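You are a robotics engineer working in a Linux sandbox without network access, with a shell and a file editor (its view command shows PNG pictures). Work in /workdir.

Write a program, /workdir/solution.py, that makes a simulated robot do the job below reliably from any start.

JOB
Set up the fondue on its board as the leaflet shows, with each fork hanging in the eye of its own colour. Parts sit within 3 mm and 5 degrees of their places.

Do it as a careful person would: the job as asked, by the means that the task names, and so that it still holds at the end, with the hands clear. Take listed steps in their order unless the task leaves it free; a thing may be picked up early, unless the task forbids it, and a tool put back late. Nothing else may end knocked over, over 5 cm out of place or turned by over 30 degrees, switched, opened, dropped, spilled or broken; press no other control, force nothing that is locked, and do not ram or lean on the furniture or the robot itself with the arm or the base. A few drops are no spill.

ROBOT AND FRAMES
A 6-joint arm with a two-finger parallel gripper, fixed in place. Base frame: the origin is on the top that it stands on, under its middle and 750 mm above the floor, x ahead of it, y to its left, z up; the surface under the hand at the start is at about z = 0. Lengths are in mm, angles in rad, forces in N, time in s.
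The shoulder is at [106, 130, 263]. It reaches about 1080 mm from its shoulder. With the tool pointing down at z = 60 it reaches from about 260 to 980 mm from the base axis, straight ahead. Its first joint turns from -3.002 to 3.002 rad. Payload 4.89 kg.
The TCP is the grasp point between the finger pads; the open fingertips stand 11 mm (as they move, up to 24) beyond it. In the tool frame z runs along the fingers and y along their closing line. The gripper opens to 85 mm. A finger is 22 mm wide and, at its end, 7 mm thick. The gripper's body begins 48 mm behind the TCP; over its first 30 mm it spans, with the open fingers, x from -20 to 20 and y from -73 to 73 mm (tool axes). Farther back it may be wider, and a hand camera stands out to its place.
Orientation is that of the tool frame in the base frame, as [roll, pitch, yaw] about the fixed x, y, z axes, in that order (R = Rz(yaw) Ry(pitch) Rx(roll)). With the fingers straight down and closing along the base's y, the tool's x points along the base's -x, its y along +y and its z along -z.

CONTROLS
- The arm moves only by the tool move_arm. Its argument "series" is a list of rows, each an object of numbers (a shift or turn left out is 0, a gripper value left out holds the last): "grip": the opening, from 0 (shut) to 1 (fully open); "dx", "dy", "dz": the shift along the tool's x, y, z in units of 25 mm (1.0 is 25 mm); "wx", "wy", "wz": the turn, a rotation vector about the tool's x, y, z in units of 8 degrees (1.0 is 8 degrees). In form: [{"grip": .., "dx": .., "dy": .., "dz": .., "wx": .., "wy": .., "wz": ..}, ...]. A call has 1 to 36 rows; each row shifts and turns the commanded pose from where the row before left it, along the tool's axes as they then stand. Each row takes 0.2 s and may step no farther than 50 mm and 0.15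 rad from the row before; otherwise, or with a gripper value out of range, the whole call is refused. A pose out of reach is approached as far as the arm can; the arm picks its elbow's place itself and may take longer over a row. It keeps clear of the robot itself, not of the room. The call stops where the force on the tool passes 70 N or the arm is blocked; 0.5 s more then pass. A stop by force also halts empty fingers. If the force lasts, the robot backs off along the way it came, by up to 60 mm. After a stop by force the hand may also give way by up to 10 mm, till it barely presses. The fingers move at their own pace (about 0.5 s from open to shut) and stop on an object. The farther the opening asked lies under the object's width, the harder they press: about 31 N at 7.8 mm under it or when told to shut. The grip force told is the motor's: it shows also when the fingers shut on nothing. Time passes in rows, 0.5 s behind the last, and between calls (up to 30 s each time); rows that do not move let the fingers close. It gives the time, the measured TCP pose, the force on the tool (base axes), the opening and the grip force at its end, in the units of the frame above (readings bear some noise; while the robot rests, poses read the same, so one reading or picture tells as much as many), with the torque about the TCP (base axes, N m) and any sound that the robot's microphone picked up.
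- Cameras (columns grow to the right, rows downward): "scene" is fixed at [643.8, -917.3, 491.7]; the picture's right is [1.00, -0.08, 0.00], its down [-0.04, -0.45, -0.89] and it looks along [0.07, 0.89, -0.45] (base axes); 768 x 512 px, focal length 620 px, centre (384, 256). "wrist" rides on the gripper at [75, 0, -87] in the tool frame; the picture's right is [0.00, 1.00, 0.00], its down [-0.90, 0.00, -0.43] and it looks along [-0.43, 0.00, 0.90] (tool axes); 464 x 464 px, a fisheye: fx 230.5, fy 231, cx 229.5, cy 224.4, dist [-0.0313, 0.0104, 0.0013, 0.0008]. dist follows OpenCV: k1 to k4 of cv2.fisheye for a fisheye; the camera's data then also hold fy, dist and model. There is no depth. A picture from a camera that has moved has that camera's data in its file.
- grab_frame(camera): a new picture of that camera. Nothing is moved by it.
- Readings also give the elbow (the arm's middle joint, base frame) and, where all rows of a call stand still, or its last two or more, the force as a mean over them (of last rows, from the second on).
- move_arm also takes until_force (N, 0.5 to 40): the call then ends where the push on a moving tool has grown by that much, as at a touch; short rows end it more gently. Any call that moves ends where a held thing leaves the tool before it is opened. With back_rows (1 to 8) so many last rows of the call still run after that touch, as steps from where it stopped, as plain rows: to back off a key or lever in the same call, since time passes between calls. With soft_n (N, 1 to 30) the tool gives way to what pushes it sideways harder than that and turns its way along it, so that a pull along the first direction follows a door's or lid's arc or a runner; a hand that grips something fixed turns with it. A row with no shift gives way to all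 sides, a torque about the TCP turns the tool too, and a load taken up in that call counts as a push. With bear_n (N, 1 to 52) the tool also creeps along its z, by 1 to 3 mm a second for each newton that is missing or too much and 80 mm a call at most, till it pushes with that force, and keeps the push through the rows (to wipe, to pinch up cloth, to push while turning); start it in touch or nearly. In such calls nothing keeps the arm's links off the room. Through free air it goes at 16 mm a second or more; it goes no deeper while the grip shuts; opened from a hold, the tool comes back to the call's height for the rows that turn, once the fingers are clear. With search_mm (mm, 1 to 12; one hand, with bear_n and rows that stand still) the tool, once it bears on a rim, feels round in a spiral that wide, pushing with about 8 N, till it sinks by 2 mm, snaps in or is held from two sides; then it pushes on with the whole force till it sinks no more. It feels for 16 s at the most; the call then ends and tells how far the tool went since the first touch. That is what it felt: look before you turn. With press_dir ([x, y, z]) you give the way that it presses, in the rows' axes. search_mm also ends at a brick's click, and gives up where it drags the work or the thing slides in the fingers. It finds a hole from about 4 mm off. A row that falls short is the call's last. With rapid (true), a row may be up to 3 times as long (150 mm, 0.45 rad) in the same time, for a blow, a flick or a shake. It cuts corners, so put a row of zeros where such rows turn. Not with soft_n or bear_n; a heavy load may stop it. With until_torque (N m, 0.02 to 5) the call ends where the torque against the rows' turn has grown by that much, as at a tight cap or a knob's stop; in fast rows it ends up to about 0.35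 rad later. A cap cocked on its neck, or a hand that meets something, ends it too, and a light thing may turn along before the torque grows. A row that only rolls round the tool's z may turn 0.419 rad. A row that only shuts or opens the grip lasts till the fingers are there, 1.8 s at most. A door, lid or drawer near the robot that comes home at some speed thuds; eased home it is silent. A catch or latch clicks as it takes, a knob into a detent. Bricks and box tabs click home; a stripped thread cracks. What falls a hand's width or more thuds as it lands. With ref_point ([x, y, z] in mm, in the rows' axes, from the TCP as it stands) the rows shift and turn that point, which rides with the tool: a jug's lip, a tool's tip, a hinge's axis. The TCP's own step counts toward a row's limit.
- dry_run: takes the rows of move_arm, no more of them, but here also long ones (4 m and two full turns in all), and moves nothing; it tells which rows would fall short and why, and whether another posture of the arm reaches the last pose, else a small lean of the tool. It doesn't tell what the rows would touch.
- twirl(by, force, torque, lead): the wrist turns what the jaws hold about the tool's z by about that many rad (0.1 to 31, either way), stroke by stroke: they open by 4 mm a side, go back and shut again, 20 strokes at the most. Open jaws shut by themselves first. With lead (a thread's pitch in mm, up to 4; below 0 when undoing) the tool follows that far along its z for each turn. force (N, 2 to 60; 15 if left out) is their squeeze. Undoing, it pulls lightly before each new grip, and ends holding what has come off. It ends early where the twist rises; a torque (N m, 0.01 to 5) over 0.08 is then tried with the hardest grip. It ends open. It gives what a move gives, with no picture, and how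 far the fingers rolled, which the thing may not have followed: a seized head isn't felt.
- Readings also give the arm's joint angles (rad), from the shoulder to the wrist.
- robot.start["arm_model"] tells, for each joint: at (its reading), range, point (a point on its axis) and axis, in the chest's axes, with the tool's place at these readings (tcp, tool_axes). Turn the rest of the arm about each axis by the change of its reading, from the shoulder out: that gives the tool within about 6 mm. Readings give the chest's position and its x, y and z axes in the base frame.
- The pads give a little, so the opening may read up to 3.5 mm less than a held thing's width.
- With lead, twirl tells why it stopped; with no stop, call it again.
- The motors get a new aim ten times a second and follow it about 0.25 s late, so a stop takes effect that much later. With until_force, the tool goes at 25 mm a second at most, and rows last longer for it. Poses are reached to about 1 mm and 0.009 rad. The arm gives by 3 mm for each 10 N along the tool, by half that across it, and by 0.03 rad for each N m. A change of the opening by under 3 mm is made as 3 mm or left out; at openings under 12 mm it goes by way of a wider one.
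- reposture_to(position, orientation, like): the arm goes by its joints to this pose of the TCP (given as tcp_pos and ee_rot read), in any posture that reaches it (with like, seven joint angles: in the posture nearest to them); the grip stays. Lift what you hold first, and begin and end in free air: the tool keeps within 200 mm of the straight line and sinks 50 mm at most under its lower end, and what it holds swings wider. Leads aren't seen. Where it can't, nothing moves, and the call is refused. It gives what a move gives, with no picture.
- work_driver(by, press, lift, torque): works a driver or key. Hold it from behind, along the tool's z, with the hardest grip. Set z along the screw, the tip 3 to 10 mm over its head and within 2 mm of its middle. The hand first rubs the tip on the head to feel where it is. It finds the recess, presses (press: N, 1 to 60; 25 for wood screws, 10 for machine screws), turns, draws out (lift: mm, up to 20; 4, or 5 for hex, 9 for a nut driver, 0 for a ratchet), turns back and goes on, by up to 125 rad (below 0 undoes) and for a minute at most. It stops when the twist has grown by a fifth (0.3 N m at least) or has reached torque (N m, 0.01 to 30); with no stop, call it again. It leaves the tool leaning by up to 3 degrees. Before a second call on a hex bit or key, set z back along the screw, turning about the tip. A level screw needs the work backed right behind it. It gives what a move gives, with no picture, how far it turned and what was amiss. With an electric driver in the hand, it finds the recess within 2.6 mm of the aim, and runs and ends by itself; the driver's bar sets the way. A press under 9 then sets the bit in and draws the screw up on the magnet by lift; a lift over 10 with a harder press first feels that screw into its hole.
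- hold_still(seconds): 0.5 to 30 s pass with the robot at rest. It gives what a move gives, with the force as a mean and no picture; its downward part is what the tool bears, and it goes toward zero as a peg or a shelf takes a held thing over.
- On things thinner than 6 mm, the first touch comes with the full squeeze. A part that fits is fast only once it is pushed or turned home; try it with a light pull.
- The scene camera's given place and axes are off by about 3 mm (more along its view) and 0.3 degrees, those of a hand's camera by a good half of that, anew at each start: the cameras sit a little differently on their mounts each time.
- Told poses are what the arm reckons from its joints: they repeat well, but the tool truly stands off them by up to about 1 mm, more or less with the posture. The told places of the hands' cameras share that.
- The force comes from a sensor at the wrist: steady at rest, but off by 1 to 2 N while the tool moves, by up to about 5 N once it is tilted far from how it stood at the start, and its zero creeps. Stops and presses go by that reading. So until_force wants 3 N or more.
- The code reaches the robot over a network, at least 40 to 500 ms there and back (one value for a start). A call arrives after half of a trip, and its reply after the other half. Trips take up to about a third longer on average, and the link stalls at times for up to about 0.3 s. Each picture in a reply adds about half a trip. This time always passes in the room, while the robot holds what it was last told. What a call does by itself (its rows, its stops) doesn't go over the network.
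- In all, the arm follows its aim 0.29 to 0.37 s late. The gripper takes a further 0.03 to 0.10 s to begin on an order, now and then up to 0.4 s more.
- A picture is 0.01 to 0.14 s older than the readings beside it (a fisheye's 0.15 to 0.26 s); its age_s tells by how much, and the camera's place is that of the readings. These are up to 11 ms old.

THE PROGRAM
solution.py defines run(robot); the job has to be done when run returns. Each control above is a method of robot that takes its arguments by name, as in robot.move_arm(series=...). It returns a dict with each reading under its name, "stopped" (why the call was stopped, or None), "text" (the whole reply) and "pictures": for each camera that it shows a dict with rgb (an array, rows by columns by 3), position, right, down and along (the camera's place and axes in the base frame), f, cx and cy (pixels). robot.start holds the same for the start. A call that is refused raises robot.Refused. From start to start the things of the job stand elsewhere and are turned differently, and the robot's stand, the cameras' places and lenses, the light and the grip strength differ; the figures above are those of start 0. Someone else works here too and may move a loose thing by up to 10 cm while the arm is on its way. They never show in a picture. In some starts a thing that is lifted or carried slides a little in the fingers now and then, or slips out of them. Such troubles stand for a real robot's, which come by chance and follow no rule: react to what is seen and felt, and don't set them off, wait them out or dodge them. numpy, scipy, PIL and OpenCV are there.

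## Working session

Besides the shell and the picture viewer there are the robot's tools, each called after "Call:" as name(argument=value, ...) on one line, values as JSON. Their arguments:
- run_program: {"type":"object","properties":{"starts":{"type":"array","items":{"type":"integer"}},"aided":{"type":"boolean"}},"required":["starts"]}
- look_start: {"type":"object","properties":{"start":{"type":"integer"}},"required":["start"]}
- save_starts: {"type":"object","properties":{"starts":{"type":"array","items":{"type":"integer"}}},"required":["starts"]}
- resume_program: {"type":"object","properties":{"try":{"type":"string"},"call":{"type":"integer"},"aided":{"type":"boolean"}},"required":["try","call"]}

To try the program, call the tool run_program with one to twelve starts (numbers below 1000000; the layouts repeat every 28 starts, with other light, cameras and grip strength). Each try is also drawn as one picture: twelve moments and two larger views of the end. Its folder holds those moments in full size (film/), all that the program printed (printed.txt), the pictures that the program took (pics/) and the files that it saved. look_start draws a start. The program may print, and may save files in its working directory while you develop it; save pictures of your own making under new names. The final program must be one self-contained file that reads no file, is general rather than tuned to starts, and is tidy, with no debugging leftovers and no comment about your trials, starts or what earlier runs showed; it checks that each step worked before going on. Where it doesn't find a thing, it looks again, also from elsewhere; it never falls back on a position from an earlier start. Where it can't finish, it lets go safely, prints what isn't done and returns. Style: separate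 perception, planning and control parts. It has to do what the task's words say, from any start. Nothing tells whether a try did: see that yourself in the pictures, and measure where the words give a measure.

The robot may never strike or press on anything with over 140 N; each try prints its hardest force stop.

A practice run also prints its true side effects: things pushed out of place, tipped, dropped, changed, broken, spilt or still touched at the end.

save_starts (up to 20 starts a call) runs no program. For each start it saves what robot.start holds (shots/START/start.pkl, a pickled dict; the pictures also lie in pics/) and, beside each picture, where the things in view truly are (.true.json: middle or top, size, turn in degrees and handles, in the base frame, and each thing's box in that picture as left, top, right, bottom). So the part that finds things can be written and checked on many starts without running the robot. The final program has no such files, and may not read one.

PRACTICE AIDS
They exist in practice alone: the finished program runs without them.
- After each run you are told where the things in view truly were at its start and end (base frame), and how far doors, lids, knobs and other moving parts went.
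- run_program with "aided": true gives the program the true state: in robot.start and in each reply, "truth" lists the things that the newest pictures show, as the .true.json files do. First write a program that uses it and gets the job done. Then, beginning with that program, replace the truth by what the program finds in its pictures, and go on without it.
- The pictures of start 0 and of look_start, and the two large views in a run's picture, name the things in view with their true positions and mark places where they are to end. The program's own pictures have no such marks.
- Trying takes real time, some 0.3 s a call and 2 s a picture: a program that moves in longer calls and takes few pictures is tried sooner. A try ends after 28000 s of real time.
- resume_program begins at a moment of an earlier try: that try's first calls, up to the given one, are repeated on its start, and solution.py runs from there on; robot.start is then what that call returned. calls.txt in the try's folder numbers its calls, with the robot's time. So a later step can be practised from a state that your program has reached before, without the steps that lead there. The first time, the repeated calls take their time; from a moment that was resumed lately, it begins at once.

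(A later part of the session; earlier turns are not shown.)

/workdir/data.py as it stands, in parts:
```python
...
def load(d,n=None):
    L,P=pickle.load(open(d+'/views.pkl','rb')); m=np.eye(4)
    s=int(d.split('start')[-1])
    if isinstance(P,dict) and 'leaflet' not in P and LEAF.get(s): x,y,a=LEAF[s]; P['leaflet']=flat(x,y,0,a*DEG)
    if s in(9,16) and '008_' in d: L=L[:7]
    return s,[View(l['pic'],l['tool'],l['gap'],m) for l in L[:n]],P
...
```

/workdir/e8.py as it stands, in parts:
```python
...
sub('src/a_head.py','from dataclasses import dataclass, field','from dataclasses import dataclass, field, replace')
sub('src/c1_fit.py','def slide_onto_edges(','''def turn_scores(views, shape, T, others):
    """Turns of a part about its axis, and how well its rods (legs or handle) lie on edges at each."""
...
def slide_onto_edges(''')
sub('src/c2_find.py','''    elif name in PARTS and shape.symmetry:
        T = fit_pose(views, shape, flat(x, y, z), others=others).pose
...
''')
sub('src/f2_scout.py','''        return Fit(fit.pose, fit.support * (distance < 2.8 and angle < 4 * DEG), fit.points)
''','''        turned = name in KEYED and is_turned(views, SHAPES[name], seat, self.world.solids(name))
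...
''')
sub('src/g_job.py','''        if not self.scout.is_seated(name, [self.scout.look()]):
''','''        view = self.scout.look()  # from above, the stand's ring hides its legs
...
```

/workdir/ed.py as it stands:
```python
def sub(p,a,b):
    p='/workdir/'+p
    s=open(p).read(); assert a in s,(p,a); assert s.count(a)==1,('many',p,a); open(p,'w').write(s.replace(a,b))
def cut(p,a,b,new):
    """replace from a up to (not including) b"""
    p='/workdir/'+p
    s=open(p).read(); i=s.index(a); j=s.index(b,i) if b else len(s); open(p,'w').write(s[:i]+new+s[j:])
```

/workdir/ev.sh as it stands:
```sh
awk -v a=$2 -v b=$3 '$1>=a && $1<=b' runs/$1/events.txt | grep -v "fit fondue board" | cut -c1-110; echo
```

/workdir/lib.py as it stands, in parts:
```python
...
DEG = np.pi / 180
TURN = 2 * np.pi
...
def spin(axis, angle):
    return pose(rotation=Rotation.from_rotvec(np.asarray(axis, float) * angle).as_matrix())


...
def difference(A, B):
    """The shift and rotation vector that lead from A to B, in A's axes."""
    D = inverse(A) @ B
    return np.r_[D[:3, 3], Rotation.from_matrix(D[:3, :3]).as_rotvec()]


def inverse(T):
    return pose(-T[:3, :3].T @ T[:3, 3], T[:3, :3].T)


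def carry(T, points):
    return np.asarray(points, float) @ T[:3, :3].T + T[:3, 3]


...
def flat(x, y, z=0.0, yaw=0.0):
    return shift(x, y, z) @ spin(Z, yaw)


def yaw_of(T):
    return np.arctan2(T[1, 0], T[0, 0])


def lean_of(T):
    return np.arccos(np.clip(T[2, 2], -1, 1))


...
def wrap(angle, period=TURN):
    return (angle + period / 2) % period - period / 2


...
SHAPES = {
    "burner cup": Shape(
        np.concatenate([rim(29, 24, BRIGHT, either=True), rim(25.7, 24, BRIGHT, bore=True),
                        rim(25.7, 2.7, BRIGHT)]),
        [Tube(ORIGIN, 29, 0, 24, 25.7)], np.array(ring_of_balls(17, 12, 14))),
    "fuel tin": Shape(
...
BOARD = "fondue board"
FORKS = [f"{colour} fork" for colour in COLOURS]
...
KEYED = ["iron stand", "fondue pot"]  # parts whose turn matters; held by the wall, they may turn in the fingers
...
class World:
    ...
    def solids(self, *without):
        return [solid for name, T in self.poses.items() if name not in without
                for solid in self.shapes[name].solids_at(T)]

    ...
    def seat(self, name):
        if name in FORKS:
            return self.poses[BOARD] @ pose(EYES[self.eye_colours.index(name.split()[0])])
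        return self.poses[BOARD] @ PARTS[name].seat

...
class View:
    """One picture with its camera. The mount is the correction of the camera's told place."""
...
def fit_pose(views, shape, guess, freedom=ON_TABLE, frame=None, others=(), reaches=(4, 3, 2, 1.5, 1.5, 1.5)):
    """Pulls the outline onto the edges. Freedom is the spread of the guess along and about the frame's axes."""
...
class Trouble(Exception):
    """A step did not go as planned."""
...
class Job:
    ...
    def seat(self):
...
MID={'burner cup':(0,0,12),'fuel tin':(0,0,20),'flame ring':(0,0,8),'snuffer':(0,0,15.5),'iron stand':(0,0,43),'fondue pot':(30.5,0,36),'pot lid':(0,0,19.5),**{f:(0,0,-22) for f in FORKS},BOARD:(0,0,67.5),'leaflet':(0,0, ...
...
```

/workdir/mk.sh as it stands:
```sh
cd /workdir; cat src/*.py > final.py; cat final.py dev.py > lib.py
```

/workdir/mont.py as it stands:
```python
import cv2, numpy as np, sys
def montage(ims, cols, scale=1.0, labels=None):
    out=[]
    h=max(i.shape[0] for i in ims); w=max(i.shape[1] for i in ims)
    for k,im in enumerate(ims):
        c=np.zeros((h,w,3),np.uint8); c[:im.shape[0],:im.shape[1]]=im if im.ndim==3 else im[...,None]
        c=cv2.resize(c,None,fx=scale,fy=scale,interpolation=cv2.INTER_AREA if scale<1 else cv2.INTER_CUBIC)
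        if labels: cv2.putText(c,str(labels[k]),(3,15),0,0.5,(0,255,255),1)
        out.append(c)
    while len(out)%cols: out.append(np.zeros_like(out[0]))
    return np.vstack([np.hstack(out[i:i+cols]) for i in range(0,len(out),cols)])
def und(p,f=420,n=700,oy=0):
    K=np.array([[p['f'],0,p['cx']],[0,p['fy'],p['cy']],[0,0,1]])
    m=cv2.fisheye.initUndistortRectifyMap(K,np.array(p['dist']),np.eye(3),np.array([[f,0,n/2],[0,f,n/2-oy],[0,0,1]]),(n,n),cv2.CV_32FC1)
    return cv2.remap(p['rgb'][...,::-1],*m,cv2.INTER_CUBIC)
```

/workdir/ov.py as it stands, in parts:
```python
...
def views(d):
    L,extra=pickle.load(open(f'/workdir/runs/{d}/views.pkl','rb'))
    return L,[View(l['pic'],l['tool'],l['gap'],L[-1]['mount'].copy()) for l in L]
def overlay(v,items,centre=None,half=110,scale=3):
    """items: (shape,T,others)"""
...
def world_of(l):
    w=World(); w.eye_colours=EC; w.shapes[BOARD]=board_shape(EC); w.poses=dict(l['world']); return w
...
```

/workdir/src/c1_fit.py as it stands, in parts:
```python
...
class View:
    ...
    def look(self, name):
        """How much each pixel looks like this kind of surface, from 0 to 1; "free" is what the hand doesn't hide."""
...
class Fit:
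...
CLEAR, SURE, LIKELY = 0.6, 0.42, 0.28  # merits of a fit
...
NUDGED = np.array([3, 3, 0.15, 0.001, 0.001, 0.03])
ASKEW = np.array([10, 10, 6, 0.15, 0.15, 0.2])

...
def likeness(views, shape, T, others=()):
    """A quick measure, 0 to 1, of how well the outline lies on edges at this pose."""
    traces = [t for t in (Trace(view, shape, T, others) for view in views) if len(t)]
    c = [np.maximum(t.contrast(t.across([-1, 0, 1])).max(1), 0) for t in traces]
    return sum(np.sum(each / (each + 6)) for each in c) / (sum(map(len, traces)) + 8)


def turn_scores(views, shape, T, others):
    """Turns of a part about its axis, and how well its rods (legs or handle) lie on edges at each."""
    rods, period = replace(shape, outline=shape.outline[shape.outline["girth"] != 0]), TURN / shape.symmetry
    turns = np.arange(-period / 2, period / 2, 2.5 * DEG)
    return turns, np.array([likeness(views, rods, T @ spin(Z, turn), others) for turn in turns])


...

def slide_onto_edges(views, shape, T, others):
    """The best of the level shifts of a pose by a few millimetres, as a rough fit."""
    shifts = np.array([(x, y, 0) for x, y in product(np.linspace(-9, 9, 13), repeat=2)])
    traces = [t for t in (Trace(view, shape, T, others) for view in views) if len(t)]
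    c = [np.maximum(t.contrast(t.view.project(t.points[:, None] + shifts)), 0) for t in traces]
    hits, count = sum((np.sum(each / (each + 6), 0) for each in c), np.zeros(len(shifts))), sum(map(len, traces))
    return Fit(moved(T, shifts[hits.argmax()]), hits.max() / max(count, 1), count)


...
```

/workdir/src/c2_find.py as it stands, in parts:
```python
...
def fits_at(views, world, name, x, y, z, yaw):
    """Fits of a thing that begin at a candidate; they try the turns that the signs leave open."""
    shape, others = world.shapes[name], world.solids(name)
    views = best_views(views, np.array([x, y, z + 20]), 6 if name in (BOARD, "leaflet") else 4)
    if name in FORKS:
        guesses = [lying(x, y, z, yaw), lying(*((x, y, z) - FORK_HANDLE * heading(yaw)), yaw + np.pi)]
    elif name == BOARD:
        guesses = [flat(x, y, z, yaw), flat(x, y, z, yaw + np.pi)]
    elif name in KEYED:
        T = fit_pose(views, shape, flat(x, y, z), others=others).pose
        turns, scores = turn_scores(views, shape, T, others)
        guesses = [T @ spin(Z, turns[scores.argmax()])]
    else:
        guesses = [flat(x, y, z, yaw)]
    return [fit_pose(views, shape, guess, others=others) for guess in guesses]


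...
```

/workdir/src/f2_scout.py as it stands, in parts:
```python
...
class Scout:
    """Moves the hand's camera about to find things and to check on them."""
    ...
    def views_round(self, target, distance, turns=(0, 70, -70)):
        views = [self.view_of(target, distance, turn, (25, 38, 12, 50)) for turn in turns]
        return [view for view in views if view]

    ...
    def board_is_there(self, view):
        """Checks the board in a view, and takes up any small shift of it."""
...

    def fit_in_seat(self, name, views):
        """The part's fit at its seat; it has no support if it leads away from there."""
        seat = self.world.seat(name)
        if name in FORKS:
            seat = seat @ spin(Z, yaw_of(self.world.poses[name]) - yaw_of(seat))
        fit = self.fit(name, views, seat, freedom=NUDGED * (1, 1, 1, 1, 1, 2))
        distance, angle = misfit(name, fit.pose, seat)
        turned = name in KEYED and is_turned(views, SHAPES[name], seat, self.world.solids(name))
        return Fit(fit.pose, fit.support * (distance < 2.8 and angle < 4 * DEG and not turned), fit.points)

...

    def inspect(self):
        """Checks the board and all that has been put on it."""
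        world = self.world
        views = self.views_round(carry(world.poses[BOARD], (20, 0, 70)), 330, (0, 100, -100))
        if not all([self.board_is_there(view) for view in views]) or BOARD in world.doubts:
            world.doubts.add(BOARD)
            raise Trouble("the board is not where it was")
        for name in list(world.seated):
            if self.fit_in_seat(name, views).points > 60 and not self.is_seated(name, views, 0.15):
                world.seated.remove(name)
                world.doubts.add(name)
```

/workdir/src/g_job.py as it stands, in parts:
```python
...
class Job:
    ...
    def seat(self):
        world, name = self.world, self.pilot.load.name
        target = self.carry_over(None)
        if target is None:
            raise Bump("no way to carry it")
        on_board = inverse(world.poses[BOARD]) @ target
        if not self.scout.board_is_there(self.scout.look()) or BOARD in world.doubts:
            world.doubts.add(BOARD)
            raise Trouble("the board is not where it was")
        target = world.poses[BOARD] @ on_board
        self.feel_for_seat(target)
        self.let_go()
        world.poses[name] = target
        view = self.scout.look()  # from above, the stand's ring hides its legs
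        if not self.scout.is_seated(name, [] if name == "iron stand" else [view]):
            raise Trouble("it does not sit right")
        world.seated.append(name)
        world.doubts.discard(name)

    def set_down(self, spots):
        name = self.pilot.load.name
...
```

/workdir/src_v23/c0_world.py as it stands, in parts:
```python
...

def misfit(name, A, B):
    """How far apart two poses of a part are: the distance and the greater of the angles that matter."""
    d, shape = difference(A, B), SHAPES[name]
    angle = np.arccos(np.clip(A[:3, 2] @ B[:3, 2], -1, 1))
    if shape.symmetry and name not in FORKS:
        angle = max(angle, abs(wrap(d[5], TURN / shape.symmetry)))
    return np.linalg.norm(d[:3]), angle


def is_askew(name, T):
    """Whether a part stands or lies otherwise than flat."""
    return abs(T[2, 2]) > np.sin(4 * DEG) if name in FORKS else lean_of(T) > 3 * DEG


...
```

```bash
cd /workdir; sh ev.sh 024_start125 28 100 | grep -v fork; python - <<'EOF'
from ov import *
L,V=views('024_start125')
k=next(i for i,l in enumerate(L) if l['seated'] and 'fondue pot' in l['seated']); e=next(i for i,l in enumerate(L) if l['seated'] and len(l['seated'])==11)
print(k,e,len(L))
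ims=[]
for i in (k-3,k-2,k-1,e,e+1,e+2):
    w=world_of(L[max(i,k)]); n='fondue pot'; T=w.seat(n) if i>k-2 else L[i]['world'][n] if i==k-3 else L[i]['tool']@L[i]['in_hand']
    ims.append(overlay(V[i],[(SHAPES[n],T,w.solids(n))],half=232 if i<k else 130,scale=500/(464 if i<k else 260)))
cv2.imwrite('v/a.png',montage(ims,3,1.0,list('abcdef')))
EOF
```

```text
28 266s approach  iron stand cost 0.2 lean 0 w 19.4 seat
29 268s measure iron stand 0.86/193 err 0.0,-1.0,0.3 tilt 0
30 272s measure iron stand 0.86/373 err -0.1,-0.8,0.5 tilt 0
30 285s STOP stopped in row 7: the held thing left the tool; the commanded pose is now the measured one at [85
30 285s TROUBLE iron stand: it slipped out of the fingers doubts {'iron stand'}
30 291s recover iron stand  err 44.6,84.0,-91.7 tilt 0
35 328s search iron stand True err 0.2,0.4,1.1 tilt 67 cpu 39
35 362s approach  iron stand cost 1.9 lean 37 w 19.4 spot [675. 200.]
36 364s measure iron stand 0.86/217 err 0.1,-0.6,2.7 tilt 67
37 368s measure iron stand 0.82/424 err -0.1,-0.3,1.5 tilt 67
37 376s STOP stopped in row 5: the held thing left the tool; the commanded pose is now the measured one at [89
37 376s TROUBLE iron stand: it slipped out of the fingers doubts {'iron stand'}
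37 381s recover iron stand  err 0.5,-0.5,-30.3 tilt 67
42 423s search iron stand True err 0.3,-0.4,1.3 tilt 67 cpu 34
42 454s approach  iron stand cost 1.8 lean 37 w 19.4 spot [675. 200.]
43 456s measure iron stand 0.93/178 err 0.2,-1.7,1.3 tilt 67
44 460s measure iron stand 0.93/339 err 0.4,-1.8,1.2 tilt 67
44 487s lower iron stand 4.4 err 0.4,-1.8,1.2 tilt 67
46 499s search iron stand True err 0.5,-0.7,0.4 tilt 0
46 505s approach  iron stand cost 0.1 lean 0 w 19.4 seat
47 506s measure iron stand 0.89/194 err 0.7,-0.9,0.5 tilt 0
48 511s measure iron stand 0.86/374 err 0.6,-0.8,0.6 tilt 0
49 532s board_is_there fondue board True 0.78/236 err 0.4,0.2,0.3 tilt 0
49 548s lower iron stand -0.7 err 0.5,0.4,0.7 tilt 0
49 548s is_home iron stand True err 0.5,0.4,0.7 tilt 0
52 569s approach  fondue pot cost 1.5 lean 0 w 6 seat
53 570s measure fondue pot 0.85/144 err 0.2,-0.6,0.2 tilt 0
54 575s measure fondue pot 0.83/284 err 0.3,-0.7,0.3 tilt 0
55 591s board_is_there fondue board True 0.69/68 err 0.4,0.2,0.3 tilt 0
55 605s lower fondue pot -0.2 err -2.5,-2.4,-0.9 tilt 1
55 605s is_home fondue pot True err -2.5,-2.4,-0.9 tilt 1
56 616s approach  pot lid cost 0.7 lean 15 w 25.5 seat
57 617s measure pot lid 0.96/104 err -0.5,0.0,0.8 tilt 0
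58 622s measure pot lid 0.94/205 err -0.5,-0.1,0.8 tilt 0
59 637s board_is_there fondue board True 0.83/143 err 0.4,0.2,0.3 tilt 0
59 651s lower pot lid -0.7 err -0.1,0.2,0.9 tilt 0
59 651s is_home pot lid True err -0.1,0.2,0.9 tilt 0
63 684s board_is_there fondue board True 0.75/377 err 0.4,0.2,0.3 tilt 0
67 742s board_is_there fondue board True 0.74/210 err 0.4,0.2,0.3 tilt 0
71 798s board_is_there fondue board True 0.63/889 err 0.4,0.2,0.3 tilt 0
77 866s board_is_there fondue board True 0.64/951 err 0.4,0.2,0.3 tilt 0
81 908s board_is_there fondue board True 0.79/474 err 0.4,0.2,0.3 tilt 0
81 908s board_is_there fondue board True 0.78/731 err 0.4,0.2,0.3 tilt 0
81 908s board_is_there fondue board True 0.72/723 err 0.4,0.2,0.3 tilt 0
81 908s fit_in_seat burner cup 0.00/0 err -0.3,-0.3,-0.2 tilt 0
81 908s fit_in_seat fuel tin 0.00/0 err -0.3,-0.3,-0.2 tilt 0
81 908s fit_in_seat flame ring 0.00/0 err -0.3,-0.3,-0.2 tilt 0
81 908s fit_in_seat iron stand 0.38/71 err 0.6,0.9,-0.2 tilt 0
81 908s fit_in_seat iron stand 0.38/71 err 0.6,0.9,-0.2 tilt 0
81 908s fit_in_seat fondue pot 0.46/61 err -0.8,-1.4,-0.2 tilt 0
81 908s fit_in_seat fondue pot 0.46/61 err -0.8,-1.4,-0.2 tilt 0
81 908s inspect  

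57 79 82
```

View /workdir/v/a.png

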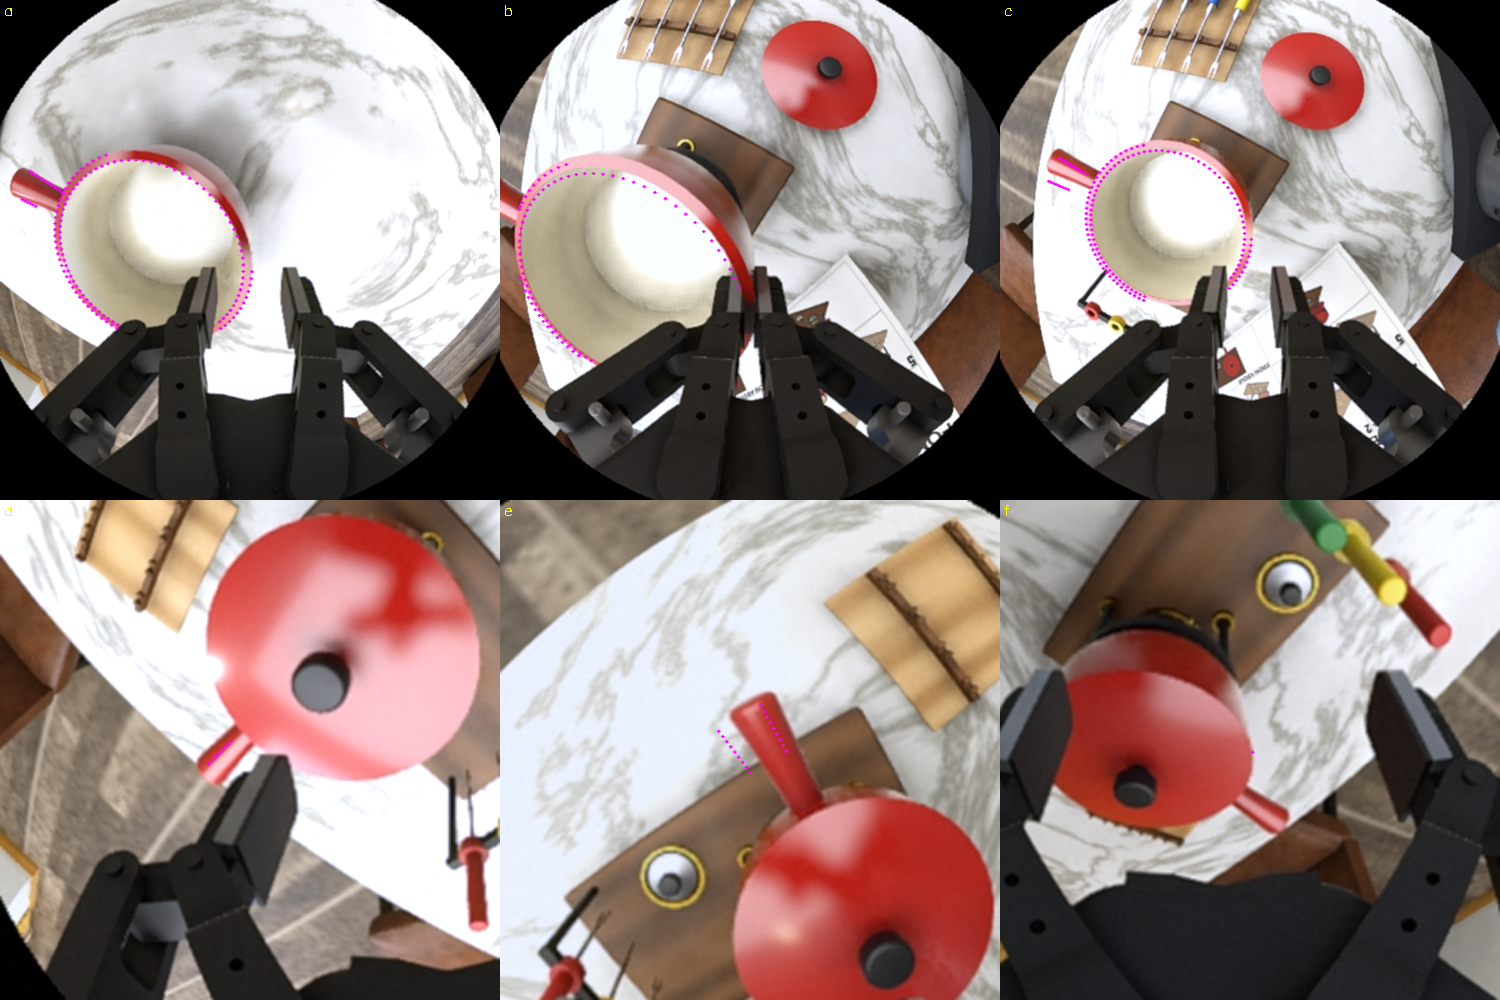

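```bash
cd /workdir; cat > t48.py <<'EOF'
from ov import *
import glob,os,sys
E=[]
for d in sorted(glob.glob('runs/01[78]_*')+glob.glob('runs/02[234]*')):
    L,_=pickle.load(open(d+'/views.pkl','rb')); mk=lambda ls:[View(l['pic'],l['tool'],l['gap'],L[-1]['mount'].copy()) for l in ls]
    n=sys.argv[1]
    k=next((i for i,l in enumerate(L) if l['seated'] and n in l['seated']),None)
    if k is None or not L[0]['truth']: continue
    h=max(i for i in range(k) if L[i]['held']==n)
    while L[h-1]['held']==n: h-=1
    t=[t for t in L[h]['truth'] if t['name']==n]
    if not t: continue
    t=t[0]; T=L[h]['tool']@L[h]['in_hand']; tool=L[h]['tool']; per=360/SHAPES[n].symmetry
    ty=t['yaw']-(90 if 'pot' in n else 0)
    out=d[5:].ljust(13)+f" true {wrap(ty-yaw_of(T)/DEG,per):5.1f} {(np.array(t['centre'])-carry(T,MID[n])).round(1)} t{t['tilt']}".ljust(32)
    row=[wrap(ty-yaw_of(T)/DEG,per), np.linalg.norm((np.array(t['centre'])-carry(T,MID[n]))[:2])]
    for fr in ((0.3,0.3,2,0.001,0.001,0.05),(0.5,0.5,2,0.02,0.02,0.05)):
        f=fit_pose(mk(L[h:h+1]),SHAPES[n],T,np.array(fr),frame=flat(*tool[:3,3]),reaches=(6,4,3,2,1.5,1.5))
        e=np.array(t['centre'])-carry(f.pose,MID[n]); a=wrap(ty-yaw_of(f.pose)/DEG,per)
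        out+=f"| {a:5.1f} {e.round(1)} {lean_of(f.pose)/DEG:.1f} {f.merit:.2f}".ljust(38); row+=[a,np.linalg.norm(e[:2])]
    print(out); E.append(row)
print(np.sqrt(np.mean(np.square(E),0)),np.abs(E).max(0))
EOF
python t48.py 'fondue pot'
```

```text
017_start65   true  -0.6 [ 0.1 -0.5 -1.2] t1 |  -0.7 [ 0.1 -1.   0.5] 0.2 0.74     |  -0.7 [ 0.3 -0.3  0.1] 0.7 0.76     
017_start67   true   0.8 [ 0.4  0.6 -1. ] t1 |   0.7 [ 0.1  0.6 -0.1] 0.2 0.57     |   0.6 [ 0.3  0.3 -0.2] 0.6 0.58     
017_start68   true  -0.7 [-0.3 -0.3 -1. ] t1 |  -1.1 [ 0.5 -0.8  0.8] 0.3 0.72     |  -1.3 [ 0.8 -0.   0.4] 0.9 0.77     
017_start69   true   0.6 [ 0.1  0.7 -0.6] t1 |   0.7 [0.1 0.8 0.1] 0.2 0.21        |   0.8 [-0.8  0.5 -0.9] 1.7 0.36     
017_start70   true   1.3 [ 0.2 -1.3  0.3] t1 |  -0.6 [0.1 0.1 1.2] 0.3 0.66        |  -0.7 [-0.4  0.2  0.3] 1.2 0.75     
017_start71   true   1.1 [ 0.7  1.  -0.5] t1 |   0.8 [0.2 0.8 0.4] 0.3 0.66        |   0.8 [0.7 0.7 0.5] 0.6 0.66        
017_start72   true   0.2 [ 0.3  0.4 -1.6] t1 |   0.7 [ 1.1  0.8 -0. ] 0.4 0.55     |   0.5 [0.7 0.1 0. ] 1.1 0.59        
018_start66   true   0.8 [ 0.3  0.8 -0.9] t1 |  -0.1 [-1.3  1.2  0.2] 0.6 0.41     |   0.2 [-0.7  0.3  0.7] 1.7 0.54     
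018_start73   true   1.6 [ 2.2 -0.8 -0.2] t1 |   0.4 [1.7 0.3 0.8] 0.2 0.67        |   0.3 [1.3 0.1 0.3] 0.7 0.67        
018_start76   true  -0.1 [ 0.7  1.1 -1.5] t1 |  -0.2 [ 0.5  1.4 -0.6] 0.3 0.40     |  -0.0 [1.1 0.6 0.4] 1.3 0.53        
018_start77   true   0.6 [-0.2  0.8 -5.8] t1 |   0.5 [-0.4  0.8 -0.6] 0.3 0.30     |   1.1 [-0.9 -0.4 -0.8] 2.5 0.44     
018_start78   true  -2.0 [ 0.   0.8 -0.7] t1 |  -1.1 [ 0.4 -0.1  1.5] 0.4 0.53     |  -1.0 [-0.1 -0.3  1. ] 0.9 0.57     
018_start79   true   0.6 [-0.3  0.5 -0.9] t1 |   0.0 [-1.  -0.2 -0.6] 0.4 0.41     |   0.1 [-0.2  0.2  0.9] 1.0 0.44     
018_start80   true   0.1 [-0.3  0.6 -0.7] t0 |  -0.1 [-0.8  0.5  0.3] 0.4 0.51     |  -0.3 [-0.7 -0.   0.6] 0.5 0.54     
018_start81   true  -0.4 [ 0.8  0.4 -0.7] t1 |  -0.1 [ 0.8 -0.3 -0. ] 0.2 0.66     |  -0.2 [ 0.7  0.2 -0.2] 1.0 0.77     
018_start82   true  -3.1 [ 0.2 -1.8 -0.4] t1 |  -1.6 [-1.1 -1.   1. ] 0.0 0.77     |  -1.6 [-0.6 -0.5  0.6] 0.7 0.80     
022_start100  true  -0.3 [ 0.8  0.  -1.1] t1 |  -0.5 [0.6 0.2 0.1] 0.4 0.59        |  -0.8 [ 0.2 -0.3  0.1] 0.9 0.57     
022_start103  true   0.7 [-0.1  0.8 -8.2] t1 |   0.5 [-0.5  0.7 -2. ] 0.4 0.24     |   1.1 [-0.8 -0.1 -1.8] 2.6 0.44     
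022_start107  true   0.5 [ 1.4  0.5 -0.8] t1 |   0.5 [1.2 0.6 0.8] 0.1 0.38        |   0.5 [ 0.8 -0.1 -0.6] 1.6 0.42     
022_start109  true  -0.2 [ 0.1  0.2 -1.4] t1 |   0.0 [ 0.2 -0.3 -0.1] 0.2 0.66     |  -0.1 [ 0.1  0.2 -0.3] 1.1 0.79     
022_start110  true  -0.6 [-0.1  0.  -1.1] t1 |   0.8 [-1.3  0.6  0.2] 0.4 0.63     |   0.8 [-0.9  1.1 -0.6] 0.8 0.78     
022_start111  true  -0.5 [-0.8  0.  -0.8] t1 |   0.2 [-0.   1.1  0. ] 0.1 0.51     |   0.1 [0.1 0.5 0.3] 0.6 0.53        
022_start113  true  -0.5 [-0.5 -0.1 -1.7] t1 |  -0.7 [-0.1 -0.6 -0.1] 0.3 0.66     |  -0.9 [ 0.1  0.  -0.4] 1.1 0.77     
022_start74   true   1.1 [-0.   0.6 -0.9] t1 |   0.8 [-0.6  0.6 -0.1] 0.3 0.54     |   0.8 [-0.3  0.4  0.2] 0.4 0.55     
023_start100  true   0.7 [ 0.7 -0.7 -0.3] t1 |   1.0 [ 1.1 -0.5  0.3] 0.1 0.55     |   0.4 [ 0.5 -0.9  0.5] 0.7 0.52     
023_start103  true   0.8 [ 1.1 -0.1 -0.6] t1 |   0.1 [-0.   0.4  0.9] 0.3 0.36     |   0.1 [-1.1  0.5 -0.7] 1.9 0.44     
023_start105  true   0.2 [-0.1  0.4 -1.2] t0 |  -0.1 [-0.5  0.7 -1. ] 0.3 0.34     |   0.1 [ 0.3 -0.   0.6] 1.1 0.40     
023_start115  true   0.5 [ 0.8  0.2 -1. ] t1 |   0.2 [ 0.3  0.5 -0.5] 0.4 0.31     |   0.2 [-0.6  0.6 -1.7] 1.9 0.41     
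023_start116  true   0.3 [-0.1  0.9 -1. ] t1 |   0.5 [-0.1  1.5  0.2] 0.2 0.49     |  -0.0 [-0.1  0.5  0.4] 0.8 0.56     
023_start117  true   0.9 [ 0.9  0.5 -0.6] t1 |   0.6 [0.2 0.8 0.7] 0.4 0.63        |   0.7 [0.5 0.1 0.6] 0.6 0.67        
023_start119  true  -0.1 [ 0.1  1.3 -0.9] t1 |  -0.5 [-0.6  0.8 -0.1] 0.4 0.39     |  -0.4 [-0.   0.7  0.7] 0.9 0.42     
023_start120  true   1.0 [ 0.6  0.5 -1.1] t1 |   0.9 [0.4 0.7 0.4] 0.2 0.39        |   0.8 [-0.5  0.8 -1.6] 1.4 0.44     
024_start105  true   1.2 [ 1.   0.6 -1.4] t1 |   0.4 [-0.4  1.  -1.1] 0.5 0.35     |   0.5 [0.4 0.3 0.2] 0.9 0.42        
024_start121  true  -0.2 [-0.4 -0.3 -0.3] t1 |  -0.5 [ 0.  -0.7  0.4] 0.2 0.72     |  -0.5 [ 0.3 -0.4  0.2] 0.6 0.76     
024_start122  true  -0.3 [-0.   0.5 -0.7] t1 |  -1.0 [-1.2  0.8 -0.7] 0.2 0.31     |  -0.5 [-0.1 -0.1  1.4] 1.9 0.44     
024_start123  true  -0.5 [-0.9 -0.3 -1.4] t1 |   0.1 [-0.6  0.8 -0.4] 0.6 0.54     |  -0.2 [-0.5  0.  -0.2] 1.4 0.61     
024_start124  true  -0.8 [ 0.1  0.5 -0.8] t1 |  -0.6 [-0.3  0.   0.4] 0.3 0.70     |  -0.7 [-0.   0.7  0.1] 1.0 0.74     
024_start125  true  -2.2 [-2.5 -2.4 -0.9] t1 |  -0.4 [-1.   0.1  0.6] 0.1 0.69     |  -0.4 [-0.8 -0.1  0.5] 0.5 0.72     
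024_start126  true   1.4 [ 0.8 -1.9 -0.5] t1 |  -0.7 [ 0.8 -0.2  1. ] 0.5 0.75     |  -0.6 [0.3 0.  0.2] 1.1 0.76        
024_start127  true   1.0 [ 1.   1.3 -0.5] t1 |   0.3 [ 0.1  0.7 -0.2] 0.1 0.28     |   0.4 [0.7 0.5 1.4] 1.3 0.38        
[0.99 1.14 0.64 1.02 0.66 0.74] [3.13 3.49 1.55 1.76 1.64 1.46]
```

```bash
cd /workdir; python t48.py 'iron stand' | tail -32
```

```text
018_start76   true  -0.5 [-0.5  0.6  0.5] t1 |  -0.9 [0.2 0.6 0.5] 0.5 0.60        |  -1.2 [-0.1  0.6  0.7] 1.3 0.65     
018_start77   true   1.8 [ 1.1 -0.2  0.8] t0 |   0.4 [-0.3  0.3  1.6] 0.3 0.57     |   0.8 [-0.5  0.6  1.7] 0.5 0.64     
018_start78   true  -0.3 [-0.6  0.6 -0.1] t0 |  -0.3 [-0.9  0.5  0.8] 0.2 0.68     |  -0.5 [-1.2  0.6  1.1] 0.7 0.71     
018_start79   true   1.2 [-0.   0.4  0.2] t0 |   0.6 [-0.5  0.  -0.2] 0.3 0.60     |   0.9 [-0.9  0.2  0.3] 0.9 0.64     
018_start80   true   2.0 [-0.4  1.  -3.2] t1 |   1.2 [-0.7  0.1  1.3] 0.2 0.56     |   0.9 [-0.9 -0.4  0.8] 0.8 0.66     
018_start81   true   0.4 [0.3 0.2 0.7] t0    |   0.6 [ 0.8 -0.   0.6] 0.3 0.64     |   0.5 [0.8 0.1 0.8] 0.3 0.69        
018_start82   true  -0.2 [0.  0.5 0.5] t0    |   0.3 [0.6 1.  0.6] 0.3 0.64        |   0.5 [0.3 1.5 1. ] 1.1 0.69        
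022_start100  true   0.8 [-0.1 -0.3  0.6] t0 |   0.3 [-0.  -0.9  0.9] 0.2 0.66     |   0.3 [-0.2 -0.7  1.1] 0.5 0.70     
022_start103  true   0.6 [0.1 0.2 0.6] t0    |   0.7 [0.1 0.2 1. ] 0.2 0.59        |   1.0 [0.  0.6 1.2] 0.8 0.63        
022_start107  true  -0.5 [-0.1 -0.2 -0.3] t0 |   0.3 [ 0.6 -0.4  0.3] 0.4 0.57     |   0.5 [ 0.4 -0.3  0.5] 0.7 0.63     
022_start109  true  -0.6 [ 0.3 -0.4  1.3] t0 |  -0.4 [ 0.7 -0.5  1.1] 0.2 0.66     |  -0.4 [ 0.6 -0.4  1.3] 0.7 0.67     
022_start110  true   0.4 [-0.   1.3  0.4] t0 |   0.3 [-0.1  1.   0.8] 0.3 0.64     |   0.5 [-0.4  1.4  1.2] 1.1 0.65     
022_start111  true   0.6 [-0.2 -0.1  0.2] t0 |   0.2 [ 0.1 -0.1  0.5] 0.4 0.63     |   0.1 [-0.1 -0.   0.6] 0.8 0.61     
022_start113  true  -0.4 [ 0.1 -1.   0.5] t0 |  -0.1 [-0.  -0.7  0.2] 0.3 0.66     |  -0.1 [-0.2 -0.7  0.5] 0.5 0.68     
022_start74   true  -0.3 [-0.5 -0.   0.9] t0 |   0.1 [-0.9 -0.4  0.1] 0.1 0.59     |  -0.4 [-1.4 -0.5  0.5] 1.0 0.63     
023_start100  true  -0.3 [ 0.  -0.8  1. ] t0 |  -0.5 [ 0.3 -1.   1.2] 0.1 0.67     |  -0.4 [ 0.2 -0.9  1.4] 0.5 0.72     
023_start103  true   0.4 [-0.1  0.6  1.1] t0 |  -0.1 [-0.4  0.8  1.4] 0.2 0.60     |   0.2 [-0.5  1.1  1.6] 0.8 0.64     
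023_start105  true  17.5 [-0.1  1.5  0.2] t0 |  18.0 [0.1 1.  0.7] 0.1 0.46        |  18.3 [-0.2  1.4  1. ] 0.8 0.47     
023_start115  true  -0.9 [ 0.3 -0.4 -0.3] t0 |  -0.2 [-0.4 -0.1 -0.4] 0.2 0.62     |  -0.6 [-0.8 -0.1 -0.1] 1.0 0.68     
023_start116  true   0.5 [-0.2  0.1  0.9] t0 |   0.7 [-0.1  0.   1.1] 0.3 0.64     |   0.9 [-0.3  0.3  1.4] 0.9 0.68     
023_start117  true  -0.3 [ 0.8 -0.3  0.5] t0 |  -0.2 [ 0.9 -0.2  0.5] 0.1 0.60     |   0.1 [1.1 0.3 0.8] 1.0 0.69        
023_start119  true   1.3 [0.8 0.7 0.3] t0    |  -0.1 [-0.7  0.5  0.9] 0.2 0.62     |   0.1 [-1.   0.9  1.4] 0.8 0.60     
023_start120  true  -0.2 [0.3 0.4 0.2] t0    |   0.1 [ 0.2 -0.1  0.5] 0.3 0.63     |   0.2 [0.  0.1 0.7] 0.3 0.64        
024_start105  true   2.0 [0.9 0.  1. ] t0    |   0.3 [-0.3  1.1  0.8] 0.4 0.56     |   0.7 [-0.4  1.6  1.2] 1.3 0.61     
024_start121  true  -0.5 [-0.   0.1  0.7] t0 |  -0.4 [0.2 0.3 0.7] 0.2 0.61        |  -0.6 [-0.4  0.6  1.2] 1.1 0.64     
024_start122  true  -0.2 [-0.   0.   0.9] t0 |   0.2 [-0.3  0.7  1.1] 0.3 0.64     |  -0.0 [-0.5  0.8  1.2] 0.7 0.66     
024_start123  true   1.8 [-0.8 -0.6 -6.5] t1 |   1.2 [-0.7 -0.5  1.2] 0.2 0.69     |   0.6 [-0.2 -0.   0.8] 1.1 0.69     
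024_start124  true  -0.4 [0.  0.3 0.9] t0    |   0.1 [-0.5  0.2  0.4] 0.3 0.60     |  -0.2 [-0.7 -0.   0.6] 0.9 0.61     
024_start125  true   0.2 [0.5 0.4 0.7] t0    |   0.1 [0.2 0.  0.2] 0.1 0.60        |   0.4 [-0.2  0.5  0.8] 1.0 0.65     
024_start126  true   0.3 [ 0.5  0.8 -0.1] t0 |  -0.1 [0.2 1.1 0.3] 0.4 0.62        |  -0.0 [0.3 1.4 0.7] 0.9 0.64        
024_start127  true  -1.3 [ 0.   0.1 -0.1] t0 |  -0.6 [-0.7  0.   0.3] 0.2 0.64     |  -1.0 [-1.  -0.2  0.6] 0.9 0.65     
[2.91 0.73 2.9  0.76 2.97 0.97] [17.51  1.53 18.05  1.18 18.31  1.65]
```

```bash
cd /workdir; cat > e9.py <<'EOF'
from ed import *
cut('src/c1_fit.py','def turn_scores(','def slide_onto_edges(','''def best_turned(views, shape, T, others, trust=0.0):
    """The pose turned about its axis so that the rods (legs or handle) lie best on edges; trust favours no turn."""
    rods, period = replace(shape, outline=shape.outline[shape.outline["girth"] != 0]), TURN / shape.symmetry

    def score(turn):
        bias = 1 + trust * np.exp(-(turn / (5 * DEG)) ** 2)
        return bias * (0.1 + likeness(views, rods, T @ spin(Z, turn), others))

    return T @ spin(Z, max(np.arange(-period / 2, period / 2, 2.5 * DEG), key=score))


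''')
sub('src/c2_find.py','''        T = fit_pose(views, shape, flat(x, y, z), others=others).pose
        turns, scores = turn_scores(views, shape, T, others)
        guesses = [T @ spin(Z, turns[scores.argmax()])]
''','''        guesses = [best_turned(views, shape, fit_pose(views, shape, flat(x, y, z), others=others).pose, others)]
''')
sub('src/c1_fit.py','''ASKEW = np.array(''','''SWUNG = np.array([0.3, 0.3, 2, 0.001, 0.001, 0.05])
ASKEW = np.array(''')
cut('src/f2_scout.py','    def fit_in_seat(','    def inspect(','''    def measure_load(self, view):
        """Takes up how far a part that is held by its wall has swung round the fingers or slid down in them."""
        load = self.pilot.load
        fit = self.fit(load.name, [view], freedom=SWUNG, frame=flat(*view.tool[:3, 3]), reaches=(6, 4, 3, 2, 1.5, 1.5))
        if fit.merit > LIKELY:
            load.in_hand = inverse(view.tool) @ fit.pose

    def fit_in_seat(self, name, views, leeway=1.0):
        """The part's fit at its seat; it has no support if it leads away from there."""
        guess = seat = self.world.seat(name)
        if name in FORKS:
            guess = seat = seat @ spin(Z, yaw_of(self.world.poses[name]) - yaw_of(seat))
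        elif name in KEYED:
            guess = best_turned(views, SHAPES[name], seat, self.world.solids(name), trust=0.35)
        fit = self.fit(name, views, guess, freedom=NUDGED * (1, 1, 1, 1, 1, 2))
        distance, angle = misfit(name, fit.pose, seat)
        return Fit(fit.pose, fit.support * (distance < 2.8 * leeway and angle < 4 * DEG * leeway), fit.points)

    def is_seated(self, name, views, leeway=1.0):
        """Whether the part is in its place; closer views from the sides are taken if these leave it open."""
        if views and self.fit_in_seat(name, views, leeway).merit > LIKELY / leeway:
            return True
        fit = self.fit_in_seat(name, self.views_round(self.world.seat(name)[:3, 3] + 15 * Z, 230, (50, -50)), leeway)
        return fit.merit > LIKELY / leeway or fit.points < 40

''')
sub('src/f2_scout.py','not self.is_seated(name, views, 0.15):','not self.is_seated(name, views, leeway=1.8):')
sub('src/f2_scout.py','"""Checks the board and all that has been put on it."""','"""Checks the board and all that has been put on it. The parts hide each other, so the fits get leeway."""')
cut('src/c0_world.py','def misfit(','def is_askew(','''def misfit(name, A, B):
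    """How far apart two poses of a part are, at its foot or its middle, and the greater of the angles that matter."""
    shape = SHAPES[name]
    points = np.array([(0, 0, 0), (shape.balls.min(0) + shape.balls.max(0))[:3] / 2])
    angle = np.arccos(np.clip(A[:3, 2] @ B[:3, 2], -1, 1))
    if name in KEYED:
        angle = max(angle, abs(wrap(difference(A, B)[5], TURN / shape.symmetry)))
    return np.linalg.norm(carry(A, points) - carry(B, points), axis=1).max(), angle


''')
sub('src/g_job.py','''        if not self.scout.board_is_there(self.scout.look()) or BOARD in world.doubts:
            world.doubts.add(BOARD)
            raise Trouble("the board is not where it was")
''','''        view = self.scout.look()
        if not self.scout.board_is_there(view) or BOARD in world.doubts:
            world.doubts.add(BOARD)
            raise Trouble("the board is not where it was")
        if name in KEYED:
            self.scout.measure_load(view)
''')
sub('src/g_job.py','''        on_board = inverse(world.poses[BOARD]) @ target
        view = self.scout.look()
''','''        on_board, view = inverse(world.poses[BOARD]) @ target, self.scout.look()
''')
EOF
python e9.py; sh mk.sh; python lint.py; cat > t49.py <<'EOF'
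from ov import *
import glob,os,sys,types
for d in sorted(glob.glob('runs/018_*')+glob.glob('runs/02[234]*')):
    L,_=pickle.load(open(d+'/views.pkl','rb')); mk=lambda ls:[View(l['pic'],l['tool'],l['gap'],L[-1]['mount'].copy()) for l in ls]
    e=next((i for i,l in enumerate(L) if l['seated'] and len(l['seated'])==11),None)
    if e is None or not L[0]['truth']: continue
    out=d[5:].ljust(13)
    for n in KEYED:
        k=next((i for i,l in enumerate(L) if l['seated'] and n in l['seated']),None)
        for V,w,lw in ((mk(L[k-(2 if '024' in d and 'stand' in n else 1):k]),world_of(L[k]),1),(mk(L[e:e+3]),world_of(L[e]),1.8)):
            s=Scout.__new__(Scout); s.world=w
            f=s.fit_in_seat(n,V,lw); dd,a=misfit(n,f.pose,w.seat(n))
            out+=f"| {dd:.1f} {a/DEG:4.1f} {f.merit:.2f}/{f.points:3d} "
    print(out)
EOF
python t49.py
```

```text
unused run 2266
018_start66  | 0.4  0.6 0.68/178 | 0.8  0.7 0.21/ 94 | 1.5  0.2 0.57/140 | 1.7  0.8 0.67/ 50 
018_start73  | 0.3  0.6 0.58/189 | 0.9  3.2 0.30/ 75 | 1.4  2.4 0.87/141 | 2.7  0.9 0.60/ 81 
018_start76  | 0.8  0.6 0.65/171 | 0.5  2.0 0.34/ 91 | 0.5  0.3 0.70/141 | 2.8  0.5 0.77/ 90 
018_start77  | 0.6  0.8 0.68/173 | 0.9  1.4 0.35/ 95 | 0.2  0.4 0.52/141 | 1.5  1.2 0.75/ 79 
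018_start78  | 0.3  0.2 0.66/188 | 0.4  1.7 0.35/106 | 1.6  1.3 0.74/140 | 1.8  1.8 0.72/ 57 
018_start79  | 0.7  0.8 0.67/173 | 0.8  1.8 0.34/ 70 | 1.2  0.8 0.75/141 | 2.5  0.4 0.56/ 69 
018_start80  | 0.6  1.0 0.68/173 | 0.3  1.7 0.33/ 65 | 1.2  0.7 0.81/142 | 3.5  0.8 0.59/ 81 
018_start81  | 0.6  0.2 0.75/178 | 0.4  1.3 0.43/113 | 0.5  0.1 0.79/140 | 1.6  1.3 0.62/ 70 
018_start82  | 0.3  0.6 0.61/188 | 1.0  1.5 0.31/ 67 | 1.5  2.4 0.60/139 | 2.9  1.2 0.71/ 76 
022_start103 | 0.7  0.8 0.67/169 | 1.1  1.8 0.35/ 80 | 1.0  0.5 0.36/141 | 0.4  0.7 0.70/ 48 
022_start107 | 1.2  0.6 0.68/169 | 0.3  0.6 0.33/ 64 | 1.7  0.7 0.41/140 | 2.5  0.1 0.55/ 71 
022_start109 | 0.4  0.2 0.75/179 | 0.4  1.1 0.38/116 | 0.5  0.2 0.84/142 | 0.9  1.1 0.59/ 62 
022_start110 | 0.7  0.1 0.60/187 | 0.7  1.6 0.32/ 68 | 1.5  1.2 0.71/137 | 2.3  1.5 0.70/ 73 
022_start111 | 0.4  1.0 0.71/180 | 1.5  3.1 0.26/ 79 | 0.9  0.3 0.80/140 | 2.1  1.9 0.62/ 83 
022_start113 | 0.1  0.0 0.70/179 | 0.4  0.0 0.42/104 | 1.1  0.3 0.76/140 | 1.8  0.2 0.70/ 44 
022_start74  | 0.2  1.0 0.65/178 | 1.1  2.8 0.22/ 94 | 1.3  0.9 0.68/139 | 2.7  0.6 0.62/ 96 
023_start100 | 0.9  0.3 0.71/175 | 0.6  0.5 0.35/ 64 | 1.1  0.4 0.81/140 | 1.4  0.6 0.54/ 57 
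023_start103 | 0.4  0.8 0.67/169 | 1.4  2.1 0.36/ 85 | 1.2  0.4 0.44/140 | 1.5  1.6 0.77/ 70 
023_start105 | 0.7  0.3 0.57/170 | 1.5 18.6 0.00/ 89 | 1.0  0.0 0.64/140 | 2.8  0.6 0.66/ 92 
023_start115 | 0.4  1.3 0.67/170 | 1.4  3.5 0.32/ 95 | 1.8  0.3 0.30/142 | 1.5  1.5 0.74/ 79 
023_start116 | 0.9  0.7 0.59/188 | 1.2  1.5 0.29/ 67 | 0.9  0.1 0.83/140 | 2.7  1.6 0.61/ 74 
023_start117 | 0.3  0.1 0.71/177 | 0.5  0.5 0.33/ 81 | 0.9  0.2 0.53/140 | 1.9  1.5 0.74/ 75 
023_start119 | 0.3  0.7 0.61/190 | 1.9  2.5 0.30/ 72 | 1.0  0.3 0.63/141 | 2.7  1.5 0.66/ 79 
023_start120 | 1.4  0.3 0.69/174 | 1.0  1.0 0.29/ 94 | 1.4  0.3 0.56/141 | 1.8  1.5 0.71/ 84 
024_start105 | 1.0  0.0 0.61/344 | 0.6  0.3 0.20/ 95 | 1.9  1.2 0.64/141 | 2.8  1.8 0.66/ 89 
024_start121 | 0.8  0.2 0.73/331 | 0.8  0.9 0.40/109 | 0.2  0.2 0.76/140 | 3.0  1.3 0.62/ 75 
024_start122 | 0.5  0.4 0.68/336 | 0.9  1.0 0.28/ 91 | 1.1  0.4 0.55/141 | 2.3  0.8 0.73/ 83 
024_start123 | 0.5  1.0 0.67/330 | 0.9  1.8 0.30/ 63 | 0.8  0.4 0.80/140 | 1.7  1.6 0.58/ 62 
024_start124 | 0.4  1.0 0.69/340 | 0.6  0.3 0.29/123 | 0.9  0.4 0.80/140 | 1.4  1.3 0.69/ 44 
024_start125 | 0.6  0.1 0.68/356 | 2.2  1.4 0.31/ 71 | 4.2  2.9 0.00/142 | 3.2  3.0 0.55/ 49 
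024_start126 | 0.6  0.3 0.66/348 | 0.5  0.3 0.30/ 89 | 1.5  1.6 0.87/141 | 1.5  1.9 0.66/ 74 
024_start127 | 0.9  0.7 0.69/353 | 1.4  1.3 0.28/ 73 | 1.6  0.2 0.41/140 | 2.2  0.1 0.58/ 69 
```

```bash
cd /workdir; sh mk.sh; cp lib.py solution.py; rm -rf src_v25; cp -r src src_v25
```

```text
(no output)
```

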